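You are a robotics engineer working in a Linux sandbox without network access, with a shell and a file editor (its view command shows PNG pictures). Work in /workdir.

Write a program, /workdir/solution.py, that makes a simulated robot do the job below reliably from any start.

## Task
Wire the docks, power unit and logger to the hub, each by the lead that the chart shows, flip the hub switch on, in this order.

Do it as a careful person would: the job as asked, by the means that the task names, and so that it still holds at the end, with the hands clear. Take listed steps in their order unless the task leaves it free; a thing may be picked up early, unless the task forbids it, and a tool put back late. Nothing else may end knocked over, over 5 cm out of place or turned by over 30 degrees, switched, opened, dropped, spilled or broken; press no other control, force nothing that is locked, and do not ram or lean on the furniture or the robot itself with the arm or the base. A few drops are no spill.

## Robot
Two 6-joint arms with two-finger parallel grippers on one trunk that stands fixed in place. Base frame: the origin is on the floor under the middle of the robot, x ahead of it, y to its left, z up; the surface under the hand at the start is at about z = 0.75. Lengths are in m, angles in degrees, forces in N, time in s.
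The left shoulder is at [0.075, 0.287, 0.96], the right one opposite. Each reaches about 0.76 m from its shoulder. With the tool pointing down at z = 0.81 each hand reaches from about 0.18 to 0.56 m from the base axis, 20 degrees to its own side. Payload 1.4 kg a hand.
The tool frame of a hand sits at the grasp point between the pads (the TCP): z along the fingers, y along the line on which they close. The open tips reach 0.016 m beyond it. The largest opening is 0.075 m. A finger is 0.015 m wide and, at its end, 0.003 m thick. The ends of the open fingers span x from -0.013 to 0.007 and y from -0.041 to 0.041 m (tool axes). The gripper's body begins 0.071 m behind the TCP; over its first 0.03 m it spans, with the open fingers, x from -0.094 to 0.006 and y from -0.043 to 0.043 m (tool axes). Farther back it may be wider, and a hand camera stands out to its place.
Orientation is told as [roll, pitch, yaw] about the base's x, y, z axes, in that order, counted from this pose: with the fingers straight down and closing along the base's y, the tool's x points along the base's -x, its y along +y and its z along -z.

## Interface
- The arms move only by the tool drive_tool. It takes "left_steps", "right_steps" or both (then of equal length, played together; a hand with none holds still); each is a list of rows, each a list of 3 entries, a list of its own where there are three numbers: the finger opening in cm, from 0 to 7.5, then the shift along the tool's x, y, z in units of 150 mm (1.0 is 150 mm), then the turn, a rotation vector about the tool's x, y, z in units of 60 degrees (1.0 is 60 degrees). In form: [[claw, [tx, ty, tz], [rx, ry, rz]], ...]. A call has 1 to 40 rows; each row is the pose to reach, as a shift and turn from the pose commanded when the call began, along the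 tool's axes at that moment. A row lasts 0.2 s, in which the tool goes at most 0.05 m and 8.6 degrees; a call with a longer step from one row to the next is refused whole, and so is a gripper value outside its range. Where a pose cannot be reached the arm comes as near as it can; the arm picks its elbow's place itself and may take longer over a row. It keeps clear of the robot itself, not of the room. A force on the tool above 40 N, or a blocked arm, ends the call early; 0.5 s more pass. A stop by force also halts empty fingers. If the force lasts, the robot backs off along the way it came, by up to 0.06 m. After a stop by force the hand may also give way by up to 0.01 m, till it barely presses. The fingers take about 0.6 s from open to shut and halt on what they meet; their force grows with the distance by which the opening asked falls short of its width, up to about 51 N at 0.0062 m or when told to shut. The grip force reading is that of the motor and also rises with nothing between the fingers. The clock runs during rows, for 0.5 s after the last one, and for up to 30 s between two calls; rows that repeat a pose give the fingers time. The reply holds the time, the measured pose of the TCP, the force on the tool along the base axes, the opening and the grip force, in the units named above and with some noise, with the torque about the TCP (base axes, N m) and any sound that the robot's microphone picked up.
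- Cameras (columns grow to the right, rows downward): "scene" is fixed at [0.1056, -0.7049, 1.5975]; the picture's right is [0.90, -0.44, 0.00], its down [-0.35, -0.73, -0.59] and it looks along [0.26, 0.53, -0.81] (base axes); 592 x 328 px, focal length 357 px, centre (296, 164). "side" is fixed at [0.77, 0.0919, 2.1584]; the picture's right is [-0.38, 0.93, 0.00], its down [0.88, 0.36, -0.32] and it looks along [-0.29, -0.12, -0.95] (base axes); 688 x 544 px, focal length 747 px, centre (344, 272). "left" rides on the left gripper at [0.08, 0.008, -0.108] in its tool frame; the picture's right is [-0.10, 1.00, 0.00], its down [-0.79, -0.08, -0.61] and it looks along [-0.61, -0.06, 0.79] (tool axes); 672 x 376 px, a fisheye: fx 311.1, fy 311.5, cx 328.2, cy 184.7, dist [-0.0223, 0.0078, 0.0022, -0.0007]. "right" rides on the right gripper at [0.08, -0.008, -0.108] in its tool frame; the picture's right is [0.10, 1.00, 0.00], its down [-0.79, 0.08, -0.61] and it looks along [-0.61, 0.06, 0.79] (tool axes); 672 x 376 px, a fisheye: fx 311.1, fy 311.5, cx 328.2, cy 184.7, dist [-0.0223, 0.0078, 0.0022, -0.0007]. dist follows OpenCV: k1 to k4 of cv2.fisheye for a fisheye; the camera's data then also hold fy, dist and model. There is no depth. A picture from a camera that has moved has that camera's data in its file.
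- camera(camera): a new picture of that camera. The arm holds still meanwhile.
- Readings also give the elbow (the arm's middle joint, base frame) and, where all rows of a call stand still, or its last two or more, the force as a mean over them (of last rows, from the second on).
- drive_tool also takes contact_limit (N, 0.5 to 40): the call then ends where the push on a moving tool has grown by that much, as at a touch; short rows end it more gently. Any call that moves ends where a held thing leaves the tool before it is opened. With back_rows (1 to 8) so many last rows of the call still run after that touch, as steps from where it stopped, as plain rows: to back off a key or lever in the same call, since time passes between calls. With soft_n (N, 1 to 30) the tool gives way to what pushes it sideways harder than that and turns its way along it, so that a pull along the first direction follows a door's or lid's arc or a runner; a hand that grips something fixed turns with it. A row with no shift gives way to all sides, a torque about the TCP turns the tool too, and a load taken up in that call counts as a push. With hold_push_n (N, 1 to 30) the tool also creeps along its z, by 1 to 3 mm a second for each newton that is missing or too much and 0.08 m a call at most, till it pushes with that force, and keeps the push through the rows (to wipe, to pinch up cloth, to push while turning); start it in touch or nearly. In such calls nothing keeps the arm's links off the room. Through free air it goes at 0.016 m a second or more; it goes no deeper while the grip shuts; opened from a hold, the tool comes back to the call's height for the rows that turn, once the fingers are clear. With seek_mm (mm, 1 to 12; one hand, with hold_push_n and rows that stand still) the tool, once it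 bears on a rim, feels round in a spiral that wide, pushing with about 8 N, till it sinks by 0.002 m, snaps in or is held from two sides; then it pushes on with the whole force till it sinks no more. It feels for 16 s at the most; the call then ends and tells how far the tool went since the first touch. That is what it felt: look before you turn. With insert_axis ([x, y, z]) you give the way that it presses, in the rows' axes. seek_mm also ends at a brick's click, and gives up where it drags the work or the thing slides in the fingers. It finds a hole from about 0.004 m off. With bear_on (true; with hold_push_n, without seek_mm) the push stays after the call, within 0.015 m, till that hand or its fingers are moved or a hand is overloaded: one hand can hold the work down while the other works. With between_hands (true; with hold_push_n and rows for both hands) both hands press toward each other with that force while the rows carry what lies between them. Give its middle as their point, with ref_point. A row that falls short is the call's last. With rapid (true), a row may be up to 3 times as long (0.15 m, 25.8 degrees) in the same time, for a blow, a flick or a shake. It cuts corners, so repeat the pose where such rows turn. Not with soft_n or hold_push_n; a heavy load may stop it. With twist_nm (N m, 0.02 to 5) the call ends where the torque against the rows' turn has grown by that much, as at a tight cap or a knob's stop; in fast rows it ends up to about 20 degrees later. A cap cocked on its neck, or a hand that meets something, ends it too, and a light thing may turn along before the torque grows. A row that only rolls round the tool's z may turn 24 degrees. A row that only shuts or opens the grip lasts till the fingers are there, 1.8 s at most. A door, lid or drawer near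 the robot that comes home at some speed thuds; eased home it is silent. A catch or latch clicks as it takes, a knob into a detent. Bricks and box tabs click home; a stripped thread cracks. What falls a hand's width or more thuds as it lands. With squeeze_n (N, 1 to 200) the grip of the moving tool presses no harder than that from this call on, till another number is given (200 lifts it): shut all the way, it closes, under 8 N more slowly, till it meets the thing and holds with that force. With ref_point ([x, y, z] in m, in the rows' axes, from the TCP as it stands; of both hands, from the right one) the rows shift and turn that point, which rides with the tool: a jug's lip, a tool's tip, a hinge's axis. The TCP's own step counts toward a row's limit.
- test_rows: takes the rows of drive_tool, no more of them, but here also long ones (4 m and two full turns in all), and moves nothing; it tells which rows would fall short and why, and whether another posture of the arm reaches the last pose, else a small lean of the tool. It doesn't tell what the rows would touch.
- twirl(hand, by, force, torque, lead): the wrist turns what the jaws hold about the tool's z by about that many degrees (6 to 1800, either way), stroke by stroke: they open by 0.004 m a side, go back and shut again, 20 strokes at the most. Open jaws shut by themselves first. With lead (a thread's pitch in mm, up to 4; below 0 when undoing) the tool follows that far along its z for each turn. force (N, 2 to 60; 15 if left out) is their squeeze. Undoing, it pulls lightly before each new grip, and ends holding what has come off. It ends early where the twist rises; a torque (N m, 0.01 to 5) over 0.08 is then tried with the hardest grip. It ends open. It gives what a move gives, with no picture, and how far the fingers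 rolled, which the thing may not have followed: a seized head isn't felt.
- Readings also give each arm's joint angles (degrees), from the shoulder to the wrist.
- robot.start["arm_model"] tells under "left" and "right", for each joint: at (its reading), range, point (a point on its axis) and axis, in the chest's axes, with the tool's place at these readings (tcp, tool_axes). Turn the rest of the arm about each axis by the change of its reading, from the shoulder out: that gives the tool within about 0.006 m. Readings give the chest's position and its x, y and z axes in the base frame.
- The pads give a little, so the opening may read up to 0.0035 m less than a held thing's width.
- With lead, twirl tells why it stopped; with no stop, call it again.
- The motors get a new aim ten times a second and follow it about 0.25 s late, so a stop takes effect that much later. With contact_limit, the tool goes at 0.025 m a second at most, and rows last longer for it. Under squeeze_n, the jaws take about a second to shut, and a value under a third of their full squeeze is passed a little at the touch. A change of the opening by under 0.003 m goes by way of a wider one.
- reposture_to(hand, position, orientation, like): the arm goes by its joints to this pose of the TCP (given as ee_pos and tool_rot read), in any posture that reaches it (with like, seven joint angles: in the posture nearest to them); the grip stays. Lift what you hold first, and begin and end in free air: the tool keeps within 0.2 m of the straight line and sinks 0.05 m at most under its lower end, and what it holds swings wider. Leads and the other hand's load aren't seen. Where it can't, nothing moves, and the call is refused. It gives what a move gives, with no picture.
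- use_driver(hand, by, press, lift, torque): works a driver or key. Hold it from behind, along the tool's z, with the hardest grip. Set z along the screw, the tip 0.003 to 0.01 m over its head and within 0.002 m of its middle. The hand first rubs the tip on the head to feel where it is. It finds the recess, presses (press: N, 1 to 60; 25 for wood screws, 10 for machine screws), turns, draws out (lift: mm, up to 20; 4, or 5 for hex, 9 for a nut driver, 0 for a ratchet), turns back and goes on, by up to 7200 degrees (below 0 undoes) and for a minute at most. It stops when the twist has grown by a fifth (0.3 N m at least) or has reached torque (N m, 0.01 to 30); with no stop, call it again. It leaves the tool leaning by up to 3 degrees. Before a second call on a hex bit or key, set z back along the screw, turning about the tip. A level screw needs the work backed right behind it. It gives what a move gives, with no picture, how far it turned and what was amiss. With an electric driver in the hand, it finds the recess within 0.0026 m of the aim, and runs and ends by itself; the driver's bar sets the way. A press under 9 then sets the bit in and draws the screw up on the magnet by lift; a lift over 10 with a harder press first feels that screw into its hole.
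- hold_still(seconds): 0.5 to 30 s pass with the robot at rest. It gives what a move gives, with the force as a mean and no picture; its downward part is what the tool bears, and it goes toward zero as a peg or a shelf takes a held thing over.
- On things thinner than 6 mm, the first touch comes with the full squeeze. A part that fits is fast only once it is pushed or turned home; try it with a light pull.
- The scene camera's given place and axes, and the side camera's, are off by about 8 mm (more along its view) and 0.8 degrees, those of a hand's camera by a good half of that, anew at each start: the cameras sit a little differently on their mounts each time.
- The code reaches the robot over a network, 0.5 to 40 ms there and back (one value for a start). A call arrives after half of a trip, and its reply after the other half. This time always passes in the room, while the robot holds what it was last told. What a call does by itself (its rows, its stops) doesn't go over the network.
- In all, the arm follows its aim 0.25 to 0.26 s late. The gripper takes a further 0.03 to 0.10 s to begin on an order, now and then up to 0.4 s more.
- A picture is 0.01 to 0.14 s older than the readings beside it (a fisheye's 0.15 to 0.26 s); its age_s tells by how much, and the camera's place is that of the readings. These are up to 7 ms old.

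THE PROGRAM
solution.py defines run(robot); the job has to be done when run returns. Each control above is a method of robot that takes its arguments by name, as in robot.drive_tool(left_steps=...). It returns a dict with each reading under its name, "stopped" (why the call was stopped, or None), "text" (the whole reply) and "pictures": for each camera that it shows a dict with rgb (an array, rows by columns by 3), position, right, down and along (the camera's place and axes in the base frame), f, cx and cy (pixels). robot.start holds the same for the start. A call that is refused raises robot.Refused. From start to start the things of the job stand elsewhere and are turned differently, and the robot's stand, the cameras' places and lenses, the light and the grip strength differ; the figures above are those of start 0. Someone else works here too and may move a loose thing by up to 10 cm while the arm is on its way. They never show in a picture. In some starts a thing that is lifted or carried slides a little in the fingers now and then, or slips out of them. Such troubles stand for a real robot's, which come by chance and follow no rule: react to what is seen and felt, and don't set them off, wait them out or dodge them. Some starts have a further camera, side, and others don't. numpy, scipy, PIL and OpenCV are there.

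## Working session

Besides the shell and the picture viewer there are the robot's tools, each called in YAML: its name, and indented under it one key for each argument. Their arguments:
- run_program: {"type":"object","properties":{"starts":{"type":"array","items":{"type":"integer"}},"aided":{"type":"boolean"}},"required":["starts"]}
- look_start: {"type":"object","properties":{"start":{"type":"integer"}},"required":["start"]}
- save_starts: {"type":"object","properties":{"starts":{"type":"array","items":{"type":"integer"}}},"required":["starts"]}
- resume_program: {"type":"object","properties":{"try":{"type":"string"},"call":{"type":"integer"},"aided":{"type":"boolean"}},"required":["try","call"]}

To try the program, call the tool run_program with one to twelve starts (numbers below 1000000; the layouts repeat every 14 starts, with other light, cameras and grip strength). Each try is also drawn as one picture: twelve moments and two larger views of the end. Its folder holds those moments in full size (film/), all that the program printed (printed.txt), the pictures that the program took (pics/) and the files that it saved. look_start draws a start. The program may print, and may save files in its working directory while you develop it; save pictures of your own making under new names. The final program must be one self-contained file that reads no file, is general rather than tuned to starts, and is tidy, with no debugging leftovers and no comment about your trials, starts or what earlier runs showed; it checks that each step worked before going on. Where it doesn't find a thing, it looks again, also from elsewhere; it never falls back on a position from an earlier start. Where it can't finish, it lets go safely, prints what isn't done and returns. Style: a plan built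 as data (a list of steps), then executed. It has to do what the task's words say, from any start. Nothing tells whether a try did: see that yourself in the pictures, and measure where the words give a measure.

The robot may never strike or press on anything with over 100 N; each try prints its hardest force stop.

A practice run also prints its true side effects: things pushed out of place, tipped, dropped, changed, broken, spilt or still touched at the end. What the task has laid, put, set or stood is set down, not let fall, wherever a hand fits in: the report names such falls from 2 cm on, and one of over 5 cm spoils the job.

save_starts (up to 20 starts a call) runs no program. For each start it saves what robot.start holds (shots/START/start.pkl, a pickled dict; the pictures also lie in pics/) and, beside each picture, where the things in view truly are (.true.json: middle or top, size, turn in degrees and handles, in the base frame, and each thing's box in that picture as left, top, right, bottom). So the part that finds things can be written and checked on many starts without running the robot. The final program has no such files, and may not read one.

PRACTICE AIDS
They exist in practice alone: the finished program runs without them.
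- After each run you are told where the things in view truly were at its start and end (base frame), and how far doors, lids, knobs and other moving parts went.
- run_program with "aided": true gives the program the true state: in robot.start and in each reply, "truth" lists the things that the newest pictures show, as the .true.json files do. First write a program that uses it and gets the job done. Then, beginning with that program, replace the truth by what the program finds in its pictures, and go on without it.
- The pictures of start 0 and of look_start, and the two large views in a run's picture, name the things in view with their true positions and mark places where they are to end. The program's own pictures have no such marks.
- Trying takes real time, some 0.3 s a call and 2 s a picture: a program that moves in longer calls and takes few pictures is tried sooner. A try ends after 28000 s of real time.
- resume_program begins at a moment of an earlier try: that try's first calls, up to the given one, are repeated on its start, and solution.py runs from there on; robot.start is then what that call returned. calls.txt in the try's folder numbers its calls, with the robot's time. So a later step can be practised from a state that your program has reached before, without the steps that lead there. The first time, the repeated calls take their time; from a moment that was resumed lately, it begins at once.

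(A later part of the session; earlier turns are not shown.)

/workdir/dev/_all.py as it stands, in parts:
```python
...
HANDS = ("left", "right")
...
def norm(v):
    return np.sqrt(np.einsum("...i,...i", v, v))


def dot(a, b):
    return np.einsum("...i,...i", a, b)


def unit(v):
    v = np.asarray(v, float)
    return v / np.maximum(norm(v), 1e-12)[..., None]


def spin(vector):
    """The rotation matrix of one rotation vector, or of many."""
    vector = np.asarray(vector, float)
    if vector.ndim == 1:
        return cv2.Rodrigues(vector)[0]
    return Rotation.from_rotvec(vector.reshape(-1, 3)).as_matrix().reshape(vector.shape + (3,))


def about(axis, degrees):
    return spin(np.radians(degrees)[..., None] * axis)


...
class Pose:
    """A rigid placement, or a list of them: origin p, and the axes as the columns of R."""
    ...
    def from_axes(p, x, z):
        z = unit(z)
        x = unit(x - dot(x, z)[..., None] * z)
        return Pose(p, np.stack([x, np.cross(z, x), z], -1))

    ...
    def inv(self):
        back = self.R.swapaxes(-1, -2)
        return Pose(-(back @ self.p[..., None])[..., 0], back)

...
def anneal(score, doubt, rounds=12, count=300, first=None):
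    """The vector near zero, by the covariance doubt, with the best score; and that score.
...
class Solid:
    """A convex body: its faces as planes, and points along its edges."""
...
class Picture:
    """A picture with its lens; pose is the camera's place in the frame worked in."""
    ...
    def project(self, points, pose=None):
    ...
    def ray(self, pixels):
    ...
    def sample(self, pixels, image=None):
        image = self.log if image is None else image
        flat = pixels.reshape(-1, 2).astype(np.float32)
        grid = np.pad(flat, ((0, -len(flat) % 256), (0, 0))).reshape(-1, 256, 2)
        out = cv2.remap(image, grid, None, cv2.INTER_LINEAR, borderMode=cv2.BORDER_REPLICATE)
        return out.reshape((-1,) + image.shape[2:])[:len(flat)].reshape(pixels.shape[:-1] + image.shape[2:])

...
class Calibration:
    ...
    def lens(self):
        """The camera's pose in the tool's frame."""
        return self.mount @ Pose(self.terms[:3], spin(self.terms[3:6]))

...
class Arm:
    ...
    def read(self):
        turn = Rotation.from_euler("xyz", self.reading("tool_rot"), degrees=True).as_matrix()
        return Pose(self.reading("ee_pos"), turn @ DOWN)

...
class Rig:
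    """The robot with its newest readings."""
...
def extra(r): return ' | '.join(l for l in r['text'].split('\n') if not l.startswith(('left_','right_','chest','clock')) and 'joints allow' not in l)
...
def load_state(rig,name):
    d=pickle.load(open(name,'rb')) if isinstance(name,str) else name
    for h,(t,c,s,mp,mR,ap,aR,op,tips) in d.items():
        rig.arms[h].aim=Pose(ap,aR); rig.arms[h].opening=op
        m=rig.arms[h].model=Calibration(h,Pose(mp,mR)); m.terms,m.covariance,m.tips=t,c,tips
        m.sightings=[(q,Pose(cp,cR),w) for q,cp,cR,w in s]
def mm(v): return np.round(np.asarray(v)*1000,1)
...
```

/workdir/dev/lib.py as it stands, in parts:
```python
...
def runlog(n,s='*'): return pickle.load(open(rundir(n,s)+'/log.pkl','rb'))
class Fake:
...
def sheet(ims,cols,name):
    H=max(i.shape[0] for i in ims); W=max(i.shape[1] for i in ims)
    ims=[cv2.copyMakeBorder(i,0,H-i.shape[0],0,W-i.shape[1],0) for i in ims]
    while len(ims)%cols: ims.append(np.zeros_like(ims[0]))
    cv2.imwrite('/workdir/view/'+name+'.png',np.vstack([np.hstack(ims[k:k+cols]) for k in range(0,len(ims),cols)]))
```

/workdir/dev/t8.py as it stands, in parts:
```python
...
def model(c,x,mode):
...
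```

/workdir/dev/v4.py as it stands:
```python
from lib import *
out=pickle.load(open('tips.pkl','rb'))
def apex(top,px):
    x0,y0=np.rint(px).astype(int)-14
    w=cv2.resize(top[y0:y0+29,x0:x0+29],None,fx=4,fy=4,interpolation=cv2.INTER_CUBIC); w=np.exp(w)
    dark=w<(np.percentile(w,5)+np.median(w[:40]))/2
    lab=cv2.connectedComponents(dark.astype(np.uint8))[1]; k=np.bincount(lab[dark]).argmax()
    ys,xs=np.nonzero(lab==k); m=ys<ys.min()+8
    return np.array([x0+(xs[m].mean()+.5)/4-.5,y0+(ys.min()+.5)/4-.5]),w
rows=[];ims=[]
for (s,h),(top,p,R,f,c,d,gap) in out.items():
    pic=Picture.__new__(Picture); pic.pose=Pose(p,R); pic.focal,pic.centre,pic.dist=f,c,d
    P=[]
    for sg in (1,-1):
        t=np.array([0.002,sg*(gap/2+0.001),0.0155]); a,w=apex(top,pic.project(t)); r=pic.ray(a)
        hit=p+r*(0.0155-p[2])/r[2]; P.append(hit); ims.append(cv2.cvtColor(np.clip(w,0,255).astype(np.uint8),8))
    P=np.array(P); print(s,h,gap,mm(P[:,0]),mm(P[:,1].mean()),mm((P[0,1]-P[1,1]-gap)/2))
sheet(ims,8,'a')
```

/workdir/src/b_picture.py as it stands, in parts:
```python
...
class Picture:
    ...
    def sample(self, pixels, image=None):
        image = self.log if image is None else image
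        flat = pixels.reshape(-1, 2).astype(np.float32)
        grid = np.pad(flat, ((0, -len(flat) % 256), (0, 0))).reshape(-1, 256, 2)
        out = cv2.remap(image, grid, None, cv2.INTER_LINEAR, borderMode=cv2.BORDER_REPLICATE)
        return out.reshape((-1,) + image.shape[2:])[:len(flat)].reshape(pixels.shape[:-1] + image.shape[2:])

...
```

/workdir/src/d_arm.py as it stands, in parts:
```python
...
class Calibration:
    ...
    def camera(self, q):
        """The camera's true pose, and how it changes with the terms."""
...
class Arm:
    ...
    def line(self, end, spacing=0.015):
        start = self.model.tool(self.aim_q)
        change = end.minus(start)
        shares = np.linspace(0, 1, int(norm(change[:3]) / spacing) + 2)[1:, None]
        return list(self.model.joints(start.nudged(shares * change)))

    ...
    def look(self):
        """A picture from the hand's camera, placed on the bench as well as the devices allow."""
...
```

View /workdir/view/a.png

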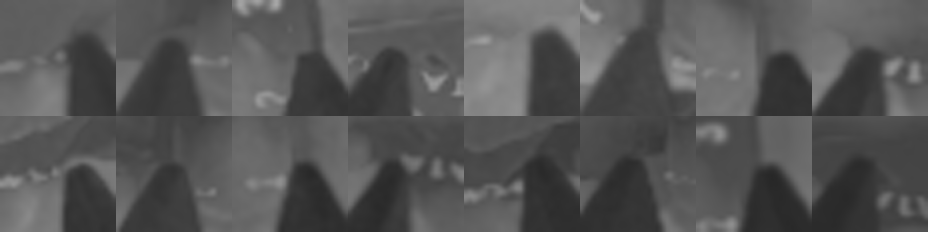

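```bash
cd /workdir/dev; cat > v5.py <<'EOF'
from lib import *
from scipy.optimize import least_squares
exec(open('v4.py').read().split('rows=[]')[0].split("out=")[1].split('\n',1)[1])
R=Fake(0); rig=Rig(R); load_state(rig,'state0.pkl'); L=rig.arms['right'].model.lens(); obs=[]
for name,a,r in runlog(18):
    if name=='camera':
        pic=Picture(r['pictures']['right']); pic.pose=L; gap=rig.arms['right'].gap; obs.append((pic,gap))
    else: rig.readings.update(r)
data=[]
for pic,gap in obs[-5:]:
    for sg in (1,-1):
        a,w=apex(pic.log.mean(-1),pic.project(np.array([0.003,sg*(gap/2+0.002),0.0155]))); data.append((sg,gap,a)); print(sg,gap,a)
def res(v): return np.concatenate([pic.project(np.array([v[0],sg*(gap/2+v[3])+v[1],v[2]]))-a for sg,gap,a in data])
f=least_squares(res,[0.003,0,0.0155,0.002],loss='soft_l1',f_scale=0.3); print(mm(f.x),res(f.x).round(1))
EOF
python3 v5.py
```

```text
1 0.075 [400.8028 149.875 ]
-1 0.075 [232.4956 137.125 ]
1 0.055 [380.0846 147.875 ]
-1 0.055 [253.5825 138.125 ]
1 0.035 [353.37  145.625]
-1 0.035 [275.0974 139.375 ]
1 0.02 [342.8847 144.125 ]
-1 0.02 [291.4904 140.375 ]
1 0.008 [329.5691 143.375 ]
-1 0.008 [304.7143 141.125 ]
[ 5.5  0.3 11.   1.6] [-0.1 -0.1  0.1 -0.2  0.1 -0.2 -0.1 -0.   5.5  0.1 -0.  -0.  -0.2  0.2  0.   0.1 -0.1 -0.1  0.   0.3]
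```

```bash
cd /workdir; git init -q 2>/dev/null; git mv 2>/dev/null; mv src/d_arm.py src/e_arm.py; cat > src/d_plug.py <<'EOF'
# ---------------------------------------------------------------- the plugs
# A plug's frame lies in the face of its body from which the metal end stands out. z points
# to the tip, x along the wide side.

BODY = 0.026
MIDDLE = np.array([0, 0, -BODY / 2])
CORD_END = np.array([0, 0, -0.036])
CORD = 0.29


def prism_edges(size, z0, z1, sides, taper=1.0):
    """The edges of a box or a rod: both ends, and the normals of the faces on the left and right."""
    angles = 2 * np.pi * (np.arange(sides) + 0.5) / sides
    ring = np.column_stack([np.cos(angles), np.sin(angles), 0 * angles]) * [*size, 0] / 2 / np.cos(np.pi / sides)
    low, high = taper * ring + z0 * Z, ring + z1 * Z
    after = np.roll(np.arange(sides), -1)
    faces, caps = unit(np.cross(low[after] - low, high - low)), np.tile(Z, (sides, 1))
    return np.concatenate([np.stack(edges, 1) for edges in (
        (low[after], high[after], faces, faces[after]), (high, high[after], caps, faces), (low, low[after], faces, -caps))])


class Plug:
    """A kind of plug: the sizes of its body and its metal end."""

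    def __init__(self, name, size, metal, length, sides=4):
        self.name, self.size, self.length, self.round = name, np.array(size), length, sides > 4
        self.tip = length * Z
        parts = [prism_edges(size, -BODY, 0, sides), prism_edges((0.007, 0.007), CORD_END[2], -BODY, 6, 0.65),
                 prism_edges(metal, 0, length, min(sides, 6))]
        self.edges = np.concatenate(parts)
        self.part = np.repeat([0, 1, 2], [len(part) for part in parts])
        self.sharp = (dot(self.edges[:, 2], self.edges[:, 3]) < 0.3) & (self.part != 1)
        self.corners = np.unique(self.edges[:, :2].reshape(-1, 3).round(5), axis=0)
        self.solids = [Solid(part[:, :2].reshape(-1, 3), 0.006) for part in parts]


USB_A = Plug("USB-A", (0.016, 0.009), (0.012, 0.0045), 0.009)
USB_C = Plug("USB-C", (0.013, 0.008), (0.0085, 0.0028), 0.007)
USB_B = Plug("USB-B", (0.016, 0.013), (0.012, 0.008), 0.012)
BARREL = Plug("barrel", (0.0105, 0.0105), (0.0053, 0.0053), 0.010, sides=8)


class View:
    """A picture made ready to judge poses of a plug near a place, in the frame that origin is the pose of."""

    def __init__(self, picture, colour, place, origin=Pose(), slack=0.0007):
        self.picture, self.camera = picture, origin.inv() @ picture.pose
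        self.distance = norm(place - self.camera.p)
        self.slack = slack * picture.focal[0] / self.distance
        grown = [cv2.resize(mask.astype(np.uint8), picture.log.shape[1::-1], interpolation=cv2.INTER_NEAREST) > 0
                 for mask in (picture.behind[colour], picture.depth < self.distance + 0.01)]
        like = picture.likeness(colour) - 0.5
        like = like * ~np.where(like > 0, *grown) * (0.5 if colour == "white" else 1)
        self.sums = (np.cumsum(like, 1) - like / 2).astype(np.float32)
        self.layers = np.dstack([picture.log, ~grown[1]]).astype(np.float32)

    def score(self, plug, poses, shifts=0.0, blur=1.0):
        """How much of the lead's colour lies within the plug's outline, and how sharp its edges are."""
        seen = self.camera.inv() @ poses
        eye = seen.inv().p
        ends = self.picture.project(seen @ plug.edges[:, :2].reshape(-1, 3), Pose()) + shifts
        start, run = ends[:, ::2].astype(np.float32), (ends[:, 1::2] - ends[:, ::2]).astype(np.float32)
        left, right = (eye @ plug.edges[:, k].T > dot(plug.edges[:, 0], plug.edges[:, k]) for k in (2, 3))
        pose, edge = np.nonzero((left != right) | left & plug.sharp)
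        start, run, outline = start[pose, edge], run[pose, edge], right[pose, edge] * 1.0 - left[pose, edge]
        pixels = start[:, None] + run[:, None] * np.linspace(0.1, 0.9, 5, dtype=np.float32)[:, None]
        area = outline * (plug.part[edge] < 2) * run[:, 1] * self.picture.sample(pixels, self.sums).mean(1)
        aside = (blur * unit(run)[:, None, ::-1] * [1, -1]).astype(np.float32)
        one, two = (self.picture.sample(pixels + s * aside, self.layers) for s in (1, -1))
        contrast = norm(np.einsum("nkc,nk->nc", (one - two)[..., :3], one[..., 3] * two[..., 3])) / 5
        shown = np.where(outline != 0, 1, 0.4) * ((plug.part[edge] < 2) | (eye[pose, 2] > -0.5 * self.distance))
        sharp = shown * norm(run) * (contrast / (contrast + 0.2 * blur) - 0.25)
        return np.bincount(pose, 0.2 * area + 0.6 * sharp, len(poses))


def fit_plug(plug, views, guess, spread, extra=lambda poses: 0, rounds=14, count=250):
    """The plug's pose near the guess, and its score.

    spread is the doubt of the body's middle along the plug's axes, and about them in degrees.
    """
    def poses(v):
        turn = spin(v[..., 3:6])
        return guess @ Pose(v[..., :3] + MIDDLE - turn @ MIDDLE, turn)

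    def score(v, progress):
        tried = poses(v)
        return extra(tried) + sum(view.score(plug, tried, v[:, None, 6 + 2 * k:8 + 2 * k], max(1, 2.5 - 2.5 * progress))
                                  for k, view in enumerate(views))

    spread = np.concatenate([spread[:3], np.radians(spread[3:]), np.repeat([view.slack for view in views], 2)])
    best, points = anneal(score, np.diag(spread ** 2), rounds, count, 3 * count)
    return poses(best), points


def resting(plug):
    """A score for lying on the table, most likely flat."""
    def score(poses):
        low = (poses @ plug.corners)[..., 2].min(-1)
        tipped = np.hypot(poses.z[:, 2], poses.x[:, 2] * (not plug.round))
        return 8 * np.exp(-(tipped / 0.1) ** 2 - (low / 0.002) ** 2) - (np.minimum(low, 0) / 0.001) ** 2 - 2 * np.tanh(low / 0.01)
    return score


def search_plugs(plug, colour, pictures, allowed):
    """Plugs of this colour in pictures from above, the likeliest first, each as score and pose."""
    yaws, heights = np.meshgrid(np.arange(0, 360, 20), [plug.size[1] / 2, 0.016, 0.032, 0.05, 0.075, 0.105])
    turns = about(Z, yaws.ravel()) @ about(X, np.where(heights.ravel() > 0.01, 112, 90))
    views = [View(picture, colour, picture.pose.p * [1, 1, 0.1], slack=0.0012) for picture in pictures]
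    seeds = []
    for picture in pictures:
        free = ~cv2.resize(picture.behind[colour].astype(np.uint8), picture.log.shape[1::-1]).astype(bool)
        blobs = uniform_filter(picture.likeness(colour) * free, 7)
        rows, columns = np.nonzero((blobs == maximum_filter(blobs, 15)) & (blobs > 0.3))
        rays = picture.ray(np.column_stack([columns, rows])[np.argsort(-blobs[rows, columns])])
        spots = picture.pose.p + rays[:, None] * ((picture.pose.p[2] - heights.ravel()) / np.maximum(-rays[:, 2:], 0.01))[..., None]
        for spot in spots[allowed(spots).any(1)][:8]:
            poses = Pose(spot - turns @ MIDDLE, turns)[allowed(spot)]
            scores = resting(plug)(poses) + sum(view.score(plug, poses, blur=2) for view in views)
            seeds.append((scores.max(), poses[scores.argmax()]))
    found = []
    for _, seed in sorted(seeds, key=lambda s: -s[0]):
        if len(found) < 4 and all(norm(seed @ MIDDLE - pose @ MIDDLE) > 0.015 for _, pose in found):
            fits = [fit_plug(plug, views, start, [0.003, 0.004, 0.003, 12, 12, 20], resting(plug), 9, 150)[::-1]
                    for start in (seed, seed @ Pose(2 * MIDDLE, about(Y, 180)))]
            found.append(max(fits, key=lambda fit: fit[0]))
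    return sorted(found, key=lambda fit: -fit[0])


EOF
cat >> dev/lib.py <<'EOF'
def draw_plug(im,pic,plug,pose,sc=1,off=(0,0),col=(0,255,255),origin=Pose()):
    cam=origin.inv()@pic.pose; eye=pose.inv()@cam.p
    for a,b,n1,n2 in plug.edges:
        f1,f2=(eye-a)@n1>0,(eye-a)@n2>0
        if f1!=f2 or (f1 and n1@n2<0.3):
            px=(pic.project(pose@np.array([a,b]),cam)-off+.5)*sc-.5
            cv2.line(im,*[tuple(np.rint(p*8).astype(int).tolist()) for p in px],col,1,cv2.LINE_AA,3)
def crop_plug(pic,plug,pose,half=45,sc=3,origin=Pose(),raw=False):
    c=np.rint(pic.project(pose@MIDDLE,origin.inv()@pic.pose)).astype(int).clip(-50,750); off=c-half
    im=cv2.warpAffine(pic.rgb[...,::-1],np.float32([[sc,0,(-off[0]+.5)*sc-.5],[0,sc,(-off[1]+.5)*sc-.5]]),(2*half*sc,)*2,flags=cv2.INTER_CUBIC)
    if not raw: draw_plug(im,pic,plug,pose,sc,off,origin=origin)
    return im
def replay(n,s,state=None):
    R=Fake(s); rig=Rig(R); out=[]
    if state: load_state(rig,state)
    for name,a,r in runlog(n,s):
        if name=='camera' and a['camera'] in HANDS:
            R.next=r; p=rig.arms[a['camera']].look(); p.hand=a['camera']; p.truth=r.get('truth'); out.append(p)
        else: rig.readings.update(r)
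    return rig,out
def desc(P): return f'{mm(P@MIDDLE)} yaw {np.degrees(np.arctan2(-P.z[0],P.z[1])):.1f} dip {-np.degrees(np.arcsin(P.z[2])):.1f} roll {np.degrees(np.arcsin(P.x[2])):.1f}'
EOF
cat > dev/v6.py <<'EOF'
from lib import *
rig,pics=replay(18,0,'state0.pkl'); ims=[]
anyw=lambda p: np.ones(p.shape[:-1],bool)
for idx,col,plug in (((0,1,2),'white',USB_B),((3,4,5),'white',USB_B),((6,7,8),'blue',USB_C),((9,10,11),'black',BARREL),((9,10),'yellow',USB_A)):
    P=[pics[i] for i in idx]; t=time.time(); f=search_plugs(plug,col,P,lambda p:(p[...,0]<0.1)&(p[...,0]>-0.3)&(abs(p[...,1])<0.6))
    print(col,round(time.time()-t,1),[(round(s),mm(p@MIDDLE).tolist()) for s,p in f])
    pose=f[0][1]; views=[View(p,col,pose.p) for p in P]
    for k in range(3):
        t=time.time(); q,s=fit_plug(plug,views,pose,[0.002]*3+[8,8,12]); print('   ',round(s,1),desc(q),round(time.time()-t,2))
    ims+=[crop_plug(p,plug,q,50) for p in P]
sheet(ims,6,'a')
EOF
cd dev; python3 v6.py
```

```text
white 1.1 [(17800, [-119.4, -152.3, 108.6]), (295, [-67.9, -26.8, 6.2])]
    26943.0 [-115.2 -150.3  111.7] yaw -38.2 dip -13.9 roll -26.7 0.34
    27117.6 [-113.7 -152.9  110.6] yaw -48.1 dip -13.5 roll -22.1 0.35
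    26515.7 [-121.9 -155.9  110.7] yaw -25.2 dip -10.3 roll -24.2 0.34
white 1.4 [(94, [-47.7, -356.1, 7.6]), (-8, [-66.6, -518.8, 47.6]), (-13, [-1.5, -597.2, 32.4]), (-685, [-234.9, 365.0, -9.1])]
    129.4 [ -46.8 -358.     4.9] yaw -175.5 dip 2.3 roll 10.9 0.29
    131.2 [ -46.8 -357.8    4.8] yaw -176.5 dip 1.9 roll 9.9 0.29
    131.2 [ -46.1 -357.7    4. ] yaw -174.9 dip 1.7 roll 8.3 0.29
blue 1.2 [(44103, [-186.5, -311.8, 104.3]), (606, [-96.1, -423.2, 4.5]), (401, [-98.1, -417.1, 1.7])]
    60827.0 [-188.4 -308.9  107.9] yaw -111.8 dip -15.5 roll 17.2 0.34
    61633.5 [-193.  -308.8  108.5] yaw -128.8 dip -15.7 roll -28.4 0.34
    57139.1 [-185.  -313.1  106.4] yaw -114.4 dip -13.5 roll -38.8 0.33
black 1.9 [(19111, [-285.1, 9.8, 75.8]), (629, [-178.4, 8.7, 6.0]), (-194, [-202.7, -141.7, 111.2]), (-195, [-202.9, -135.8, 108.5])]
    39477.3 [-302.3   15.4   83.4] yaw -37.4 dip 3.8 roll 62.3 0.44
    23029.1 [-289.7   10.1   78.4] yaw -70.7 dip 6.8 roll 37.5 0.41
    22124.4 [-285.3    9.6   79.2] yaw -73.1 dip 2.5 roll 28.8 0.4
yellow 0.4 [(318, [-184.1, -97.2, 5.6])]
    319.2 [-181.9  -98.4    4.1] yaw -0.1 dip 0.4 roll 0.8 0.29
    319.1 [-181.9  -98.5    3.9] yaw -0.2 dip 0.4 roll 1.4 0.25
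    318.8 [-181.9  -98.2    4.2] yaw -0.0 dip -0.2 roll 1.1 0.25
```

```bash
cd /workdir; python3 - <<'EOF'
p='src/d_plug.py'; s=open(p).read()
s=s.replace("np.nonzero((left != right) | left & plug.sharp)","np.nonzero(((left != right) | left & plug.sharp) & (seen.p[:, 2:] > 0.08))")
open(p,'w').write(s)
EOF
cd dev; python3 v6.py
```

```text
Traceback (most recent call last):
  File "/workdir/dev/v6.py", line 5, in <module>
    P=[pics[i] for i in idx]; t=time.time(); f=search_plugs(plug,col,P,lambda p:(p[...,0]<0.1)&(p[...,0]>-0.3)&(abs(p[...,1])<0.6))
                                               ~~~~~~~~~~~~^^^^^^^^^^^^^^^^^^^^^^^^^^^^^^^^^^^^^^^^^^^^^^^^^^^^^^^^^^^^^^^^^^^^^^^^
  File "/workdir/dev/_all.py", line 532, in search_plugs
    fits = [fit_plug(plug, views, start, [0.003, 0.004, 0.003, 12, 12, 20], resting(plug), 9, 150)[::-1]
            ~~~~~~~~^^^^^^^^^^^^^^^^^^^^^^^^^^^^^^^^^^^^^^^^^^^^^^^^^^^^^^^^^^^^^^^^^^^^^^^^^^^^^^
  File "/workdir/dev/_all.py", line 500, in fit_plug
    best, points = anneal(score, np.diag(spread ** 2), rounds, count, 3 * count)
                   ~~~~~~^^^^^^^^^^^^^^^^^^^^^^^^^^^^^^^^^^^^^^^^^^^^^^^^^^^^^^^
  File "/workdir/dev/_all.py", line 111, in anneal
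    scores = score(tries, k / (rounds - 1)) - 0.5 * dot(tries @ prior, tries)
             ~~~~~^^^^^^^^^^^^^^^^^^^^^^^^^
  File "/workdir/dev/_all.py", line 496, in score
    return extra(tried) + sum(view.score(plug, tried, v[:, None, 6 + 2 * k:8 + 2 * k], max(1, 2.5 - 2.5 * progress))
                          ~~~^^^^^^^^^^^^^^^^^^^^^^^^^^^^^^^^^^^^^^^^^^^^^^^^^^^^^^^^^^^^^^^^^^^^^^^^^^^^^^^^^^^^^^^
  File "/workdir/dev/_all.py", line 496, in <genexpr>
    return extra(tried) + sum(view.score(plug, tried, v[:, None, 6 + 2 * k:8 + 2 * k], max(1, 2.5 - 2.5 * progress))
                              ~~~~~~~~~~^^^^^^^^^^^^^^^^^^^^^^^^^^^^^^^^^^^^^^^^^^^^^^^^^^^^^^^^^^^^^^^^^^^^^^^^^^^^
  File "/workdir/dev/_all.py", line 476, in score
    area = outline * (plug.part[edge] < 2) * run[:, 1] * self.picture.sample(pixels, self.sums).mean(1)
                                                         ~~~~~~~~~~~~~~~~~~~^^^^^^^^^^^^^^^^^^^
  File "/workdir/dev/_all.py", line 227, in sample
    out = cv2.remap(image, grid, None, cv2.INTER_LINEAR, borderMode=cv2.BORDER_REPLICATE)
cv2.error: OpenCV(4.12.0) /io/opencv/modules/imgproc/src/imgwarp.cpp:1703: error: (-215:Assertion failed) !_map1.empty() in function 'remap'
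```

View /workdir/view/a.png

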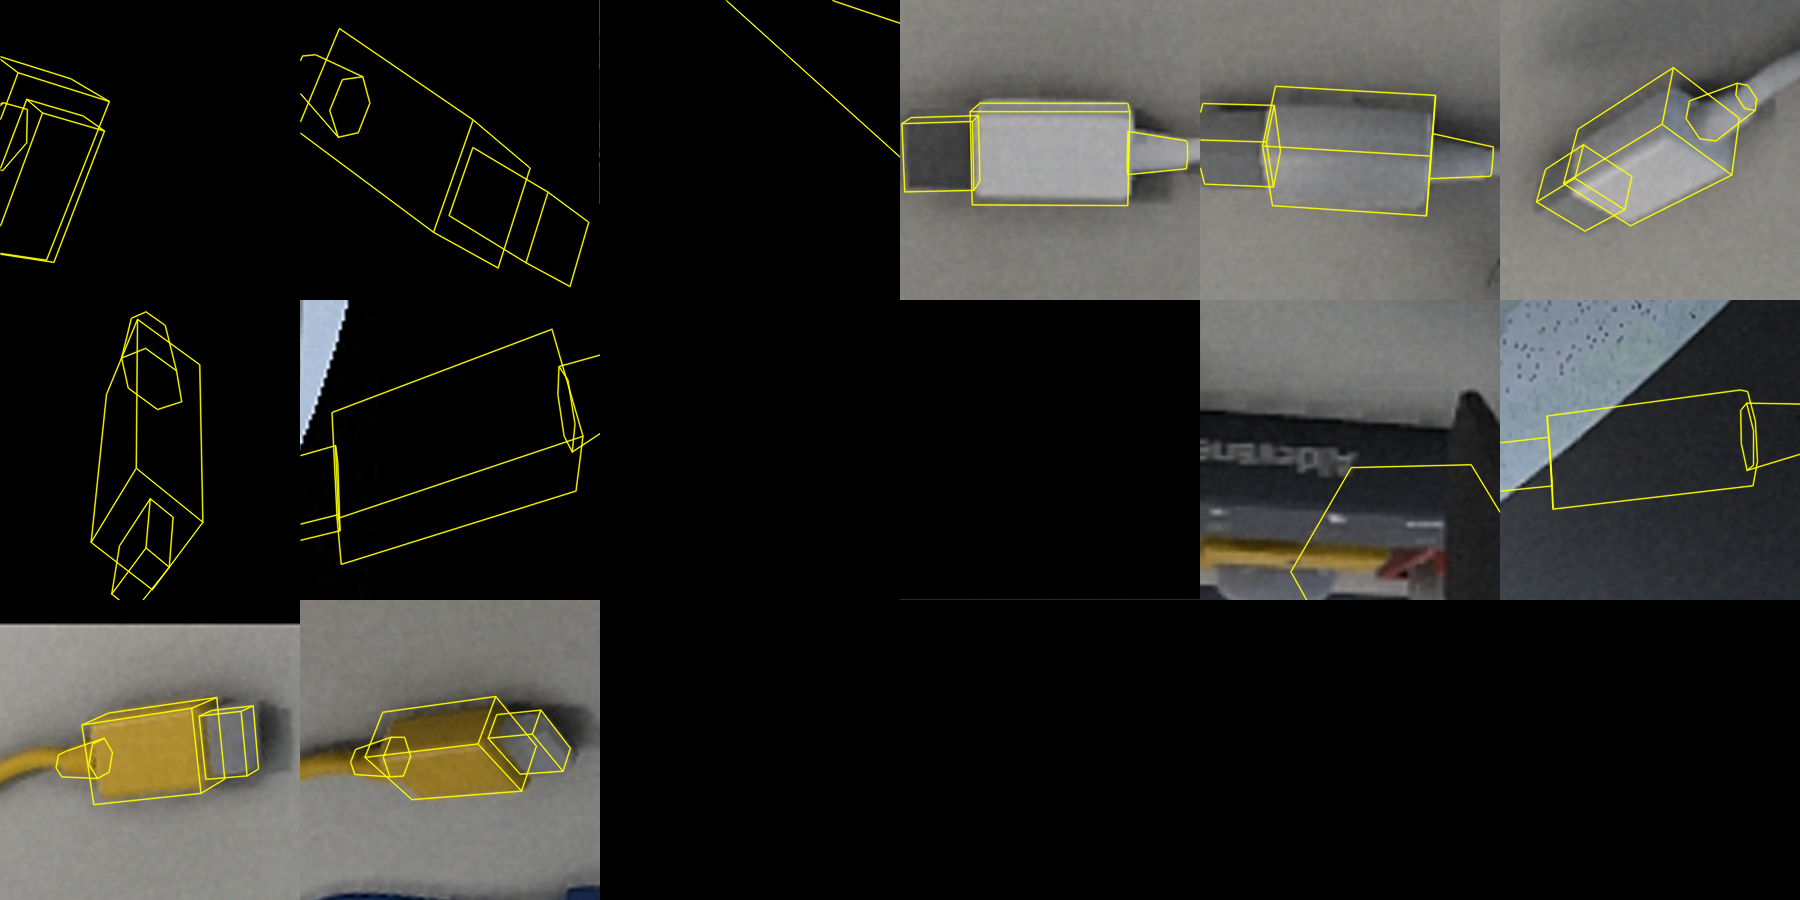

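```bash
cd /workdir; sed -i 's/grid = np.pad(flat, ((0, -len(flat) % 256), (0, 0)))/grid = np.pad(flat, ((0, 256 - len(flat) % 256), (0, 0)))/' src/b_picture.py
cd dev; python3 v6.py
```

```text
white 1.4 [(279, [-68.3, -26.2, 5.9]), (231, [-83.0, -46.7, 101.1]), (216, [-85.8, -41.8, 105.3]), (-2, [-88.3, -84.0, 50.0])]
    291.6 [-67.9 -26.6   6.4] yaw 3.1 dip -5.6 roll -11.2 0.36
    311.0 [-68.  -25.9   6.7] yaw 4.2 dip -4.7 roll -5.0 0.33
    296.8 [-67.6 -26.3   4.2] yaw 4.0 dip -1.1 roll -11.5 0.34
white 1.1 [(49, [-81.9, -352.4, 100.6]), (-2, [-249.6, -260.9, 105.0]), (-485, [-290.4, 321.8, 0.5]), (-2172, [-281.5, 304.2, -34.8])]
    64.7 [ -83.8 -348.6   99.4] yaw 111.9 dip -4.6 roll 1.5 0.21
    66.1 [ -83.2 -348.6   99.5] yaw 114.1 dip -4.6 roll 1.4 0.19
    63.4 [ -84.2 -348.9   99.7] yaw 113.4 dip -2.1 roll -1.4 0.19
blue 1.4 [(601, [-98.0, -424.9, 3.0]), (458, [-101.2, -420.4, 7.5]), (457, [-100.0, -419.0, 7.0]), (269, [-137.1, -372.8, 46.6])]
    623.5 [ -97.4 -424.9    3.8] yaw -176.3 dip 1.5 roll -8.8 0.33
    623.3 [ -97.6 -425.2    3.8] yaw -176.4 dip 1.6 roll -9.0 0.3
    624.7 [ -97.  -425.     3.4] yaw -176.2 dip 1.7 roll -8.4 0.42
black 1.4 [(627, [-179.2, 9.3, 7.3]), (396, [-181.6, 25.6, 7.4]), (-2, [-216.4, -131.2, 105.0])]
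    647.2 [-180.     9.8    7.5] yaw 176.5 dip -0.9 roll -8.5 0.43
    647.1 [-180.     9.5    7.6] yaw 176.2 dip -1.1 roll -8.9 0.4
    646.7 [-180.     9.9    7.2] yaw 176.6 dip -0.8 roll -8.8 0.39
yellow 0.3 [(324, [-183.2, -97.0, 4.6])]
    320.2 [-181.7  -98.7    3.5] yaw 0.1 dip 0.3 roll 0.8 0.21
    319.6 [-181.9  -98.3    4.3] yaw 0.0 dip 0.1 roll 1.1 0.21
    319.8 [-181.3  -98.3    3.4] yaw -0.0 dip 0.4 roll 1.0 0.21
```

View /workdir/view/a.png

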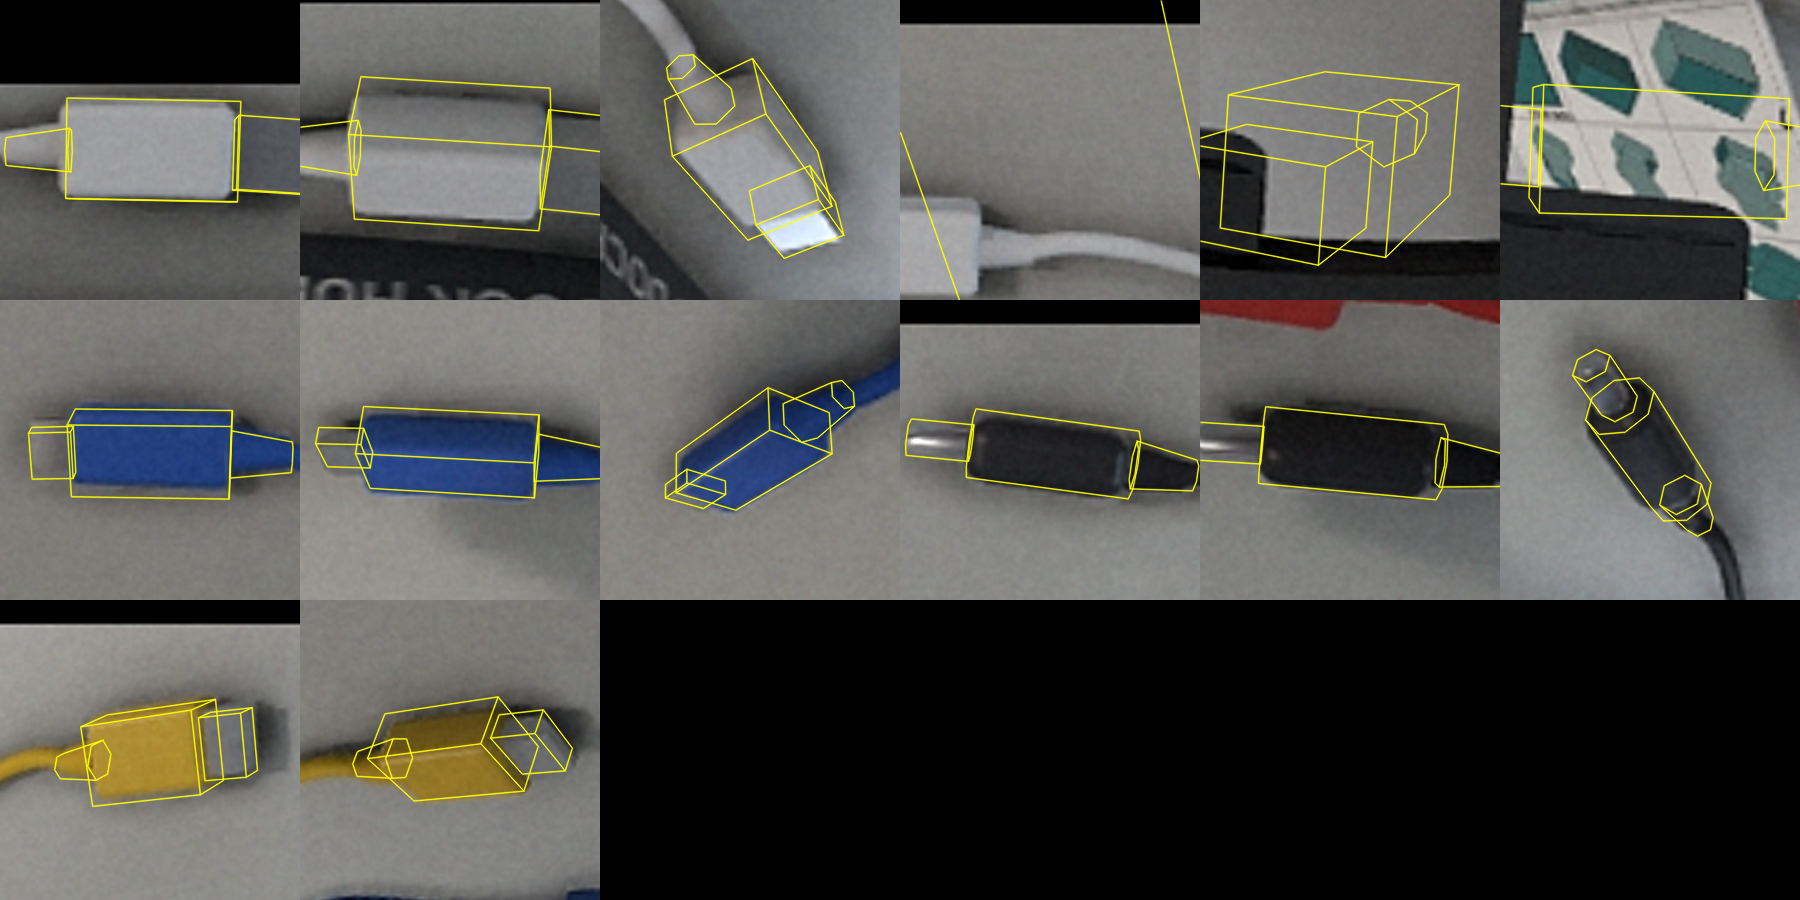

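```bash
cd /workdir; python3 - <<'EOF'
p='src/d_plug.py'; s=open(p).read()
a=s.index('def prism_edges'); b=s.index('class View')
s=s[:a]+'''def prism_edges(width, thickness, bevel, z0, z1, taper=1.0):
    """The edges of a bevelled bar: both ends, and the normals of the faces on the left and right."""
    x, y = width / 2, thickness / 2
    ring = np.array([[x, y - bevel, 0], [x - bevel, y, 0], [bevel - x, y, 0], [-x, y - bevel, 0]])
    ring, after = np.vstack([ring, -ring]), np.roll(np.arange(8), -1)
    low, high = taper * ring + z0 * Z, ring + z1 * Z
    faces, caps = unit(np.cross(low[after] - low, high - low)), np.tile(Z, (8, 1))
    return np.concatenate([np.stack(edges, 1) for edges in ((low[after], high[after], faces, faces[after]),
                                                            (high, high[after], caps, faces),
                                                            (low, low[after], faces, -caps))])


class Plug:
    """A kind of plug: width, thickness and bevel of its body and its metal end, and that end's length."""

    def __init__(self, name, body, metal, length):
        self.name, self.size, self.tip, self.round = name, np.array(body[:2]), length * Z, body[0] == body[1]
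        parts = [prism_edges(*body, -BODY, 0), prism_edges(0.007, 0.007, 0.002, CORD_END[2], -BODY, 0.65),
                 prism_edges(*metal, 0, length)]
        self.edges, self.part = np.concatenate(parts), np.repeat([0, 1, 2], 24)
        self.corners, self.ends = np.unique(self.edges[:, :2].reshape(-1, 3).round(6), axis=0, return_inverse=True)
        self.crease = (np.abs(self.edges[:, 2:, 1]).max(1) > 0.9) & (self.part == 0) & (not self.round)
        self.solids = [Solid(part[:, :2].reshape(-1, 3)) for part in parts]


USB_A = Plug("USB-A", (0.016, 0.009, 0.001), (0.012, 0.0045, 0.0003), 0.009)
USB_C = Plug("USB-C", (0.013, 0.008, 0.001), (0.0085, 0.0028, 0.0008), 0.007)
USB_B = Plug("USB-B", (0.016, 0.013, 0.001), (0.012, 0.008, 0.0003), 0.012)
BARREL = Plug("barrel", (0.0105, 0.0105, 0.0031), (0.0053, 0.0053, 0.0015), 0.010)


'''+s[b:]
s=s.replace('''        ends = self.picture.project(seen @ plug.edges[:, :2].reshape(-1, 3), Pose()) + shifts
        start, run = ends[:, ::2].astype(np.float32), (ends[:, 1::2] - ends[:, ::2]).astype(np.float32)
''','''        corners = (self.picture.project(seen @ plug.corners, Pose()) + shifts).astype(np.float32)
''').replace("left & plug.sharp","left & plug.crease").replace('''        start, run, outline = start[pose, edge], run[pose, edge], right[pose, edge] * 1.0 - left[pose, edge]
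''','''        start = corners[pose, plug.ends[2 * edge]]
        run, outline = corners[pose, plug.ends[2 * edge + 1]] - start, right[pose, edge] * 1.0 - left[pose, edge]
''')
open(p,'w').write(s)
p='dev/lib.py'; s=open(p).read()
s=s.replace("for a,b,n1,n2 in plug.edges:","for (a,b,n1,n2),cr in zip(plug.edges,plug.crease):").replace("(f1 and n1@n2<0.3)","(f1 and cr)")
open(p,'w').write(s)
EOF
cat > dev/v7.py <<'EOF'
from lib import *
import lib
from scipy.optimize import minimize
rig,pics=replay(18,0,'state0.pkl'); ims=[]
def flat(m,yaw): u=about(Z,yaw)@Y; return Pose.from_axes(np.array(m)/1000+0.013*u,np.cross(u,Z),u)
for idx,col,dims,m,yaw in (((0,1,2),'white',(16,13,1,12,8,12),(-68,-26,6),4),((3,4,5),'white',(16,13,1,12,8,12),(-47,-358,6),-176),((6,7,8,13,14),'blue',(13,8,1,8.5,2.8,7),(-97,-425,4),-176),((9,10,11),'black',(10.5,10.5,3,5.3,5.3,10),(-180,9.5,6),176),((9,10),'yellow',(16,9,1,12,4.5,9),(-182,-98,4.5),0),((10,11),'green',(16,9,1,12,4.5,9),(-232,100,4.5),140),((9,10),'blue',(16,9,1,12,4.5,9),(-109,-96,4.5),0)):
    P=[pics[i] for i in idx]; g=flat(m,yaw); views=[View(p,col,g.p,slack=0.001) for p in P]
    def mk(d): 
        lib.BODY=d[6]/1000; e=d/1000
        if col=='black': return Plug('',(e[0],e[0],e[0]*.293),(e[3],e[3],e[3]*.293),e[5])
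        return Plug('',(e[0],e[1],abs(e[2])),(e[3],e[4],0.0003),e[5])
    d=np.array(dims+(26,),float); plug=mk(d)
    g=max((fit_plug(plug,views,flat(m,yaw+k),[0.003,1e-3,0.003,.5,15,.5]) for k in (0,20,-20)),key=lambda f:f[1])[0]
    def f(v):
        pl=mk(v[:7]); p=(g@Pose(R=about(Y,v[7])))[None]
        return -sum(vw.score(pl,p,v[8+2*k:10+2*k])[0] for k,vw in enumerate(views))+0.02*(v[8:]**2).sum()
    v=np.r_[d,np.zeros(1+2*len(views))]
    import cma_ if False else None
EOF
sed -i '$d' dev/v7.py; cat >> dev/v7.py <<'EOF'
    r=minimize(f,v,method='Powell',options=dict(maxfev=2500,xtol=0.02),bounds=[(a-2.5,a+2.5) for a in v]); v=r.x
    print(col,desc(g),v[:7].round(1),v[7:].round(1),round(-r.fun)); pl=mk(v[:7])
    ims+=[crop_plug(p,pl,g,50) for p in P[:3]]
sheet(ims,7,'a')
EOF
cd dev; python3 v7.py
```

```text
white [-68.8 -26.8   5.7] yaw 3.5 dip -0.9 roll -0.1 [13.9 12.   1.  11.9  8.2 12.6 26. ] [-0.8 -1.   0.8 -0.1  0.3 -0.1  0. ] 370
white [ -46.7 -358.2    4.7] yaw -176.9 dip -0.1 roll -0.1 [14.3 10.5  0.  12.6  7.9 11.7 26.3] [ 0.2  1.2 -0.6 -0.8  1.1  0.7  1.3] 211
blue [ -97.3 -424.1    4. ] yaw -177.2 dip 0.6 roll 0.2 [12.4  7.9  0.4  8.7  3.   7.  25.6] [-0.5 -1.3 -1.8 -1.5  0.8  0.2  0.7 -0.1  0.1  0.4 -0. ] 897
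black [-179.9    9.6    7. ] yaw 177.2 dip -0.2 roll 0.0 [10.7 13.   5.5  5.   7.8  9.2 25.5] [-0.2  0.   1.   1.  -0.2 -0.6  1. ] 648
yellow [-181.7  -97.8    4.4] yaw -0.1 dip -0.1 roll -0.1 [15.7  7.   0.  12.1  4.4 10.4 23.7] [-0.  -2.4 -1.  -0.7  1. ] 349
green [-230.7  107.4    3.7] yaw 164.8 dip -0.4 roll 0.1 [15.1  8.2  0.7 12.3  4.7 10.1 24.5] [ 0.6 -1.3  0.4  2.2 -0.7] 99
blue [-108.2  -96.2    3.8] yaw 4.1 dip -0.2 roll 0.1 [14.9  8.3 -0.1 12.6  3.2  9.8 23.6] [ 1.1 -0.5 -0.3  0.1  0.3] 248
```

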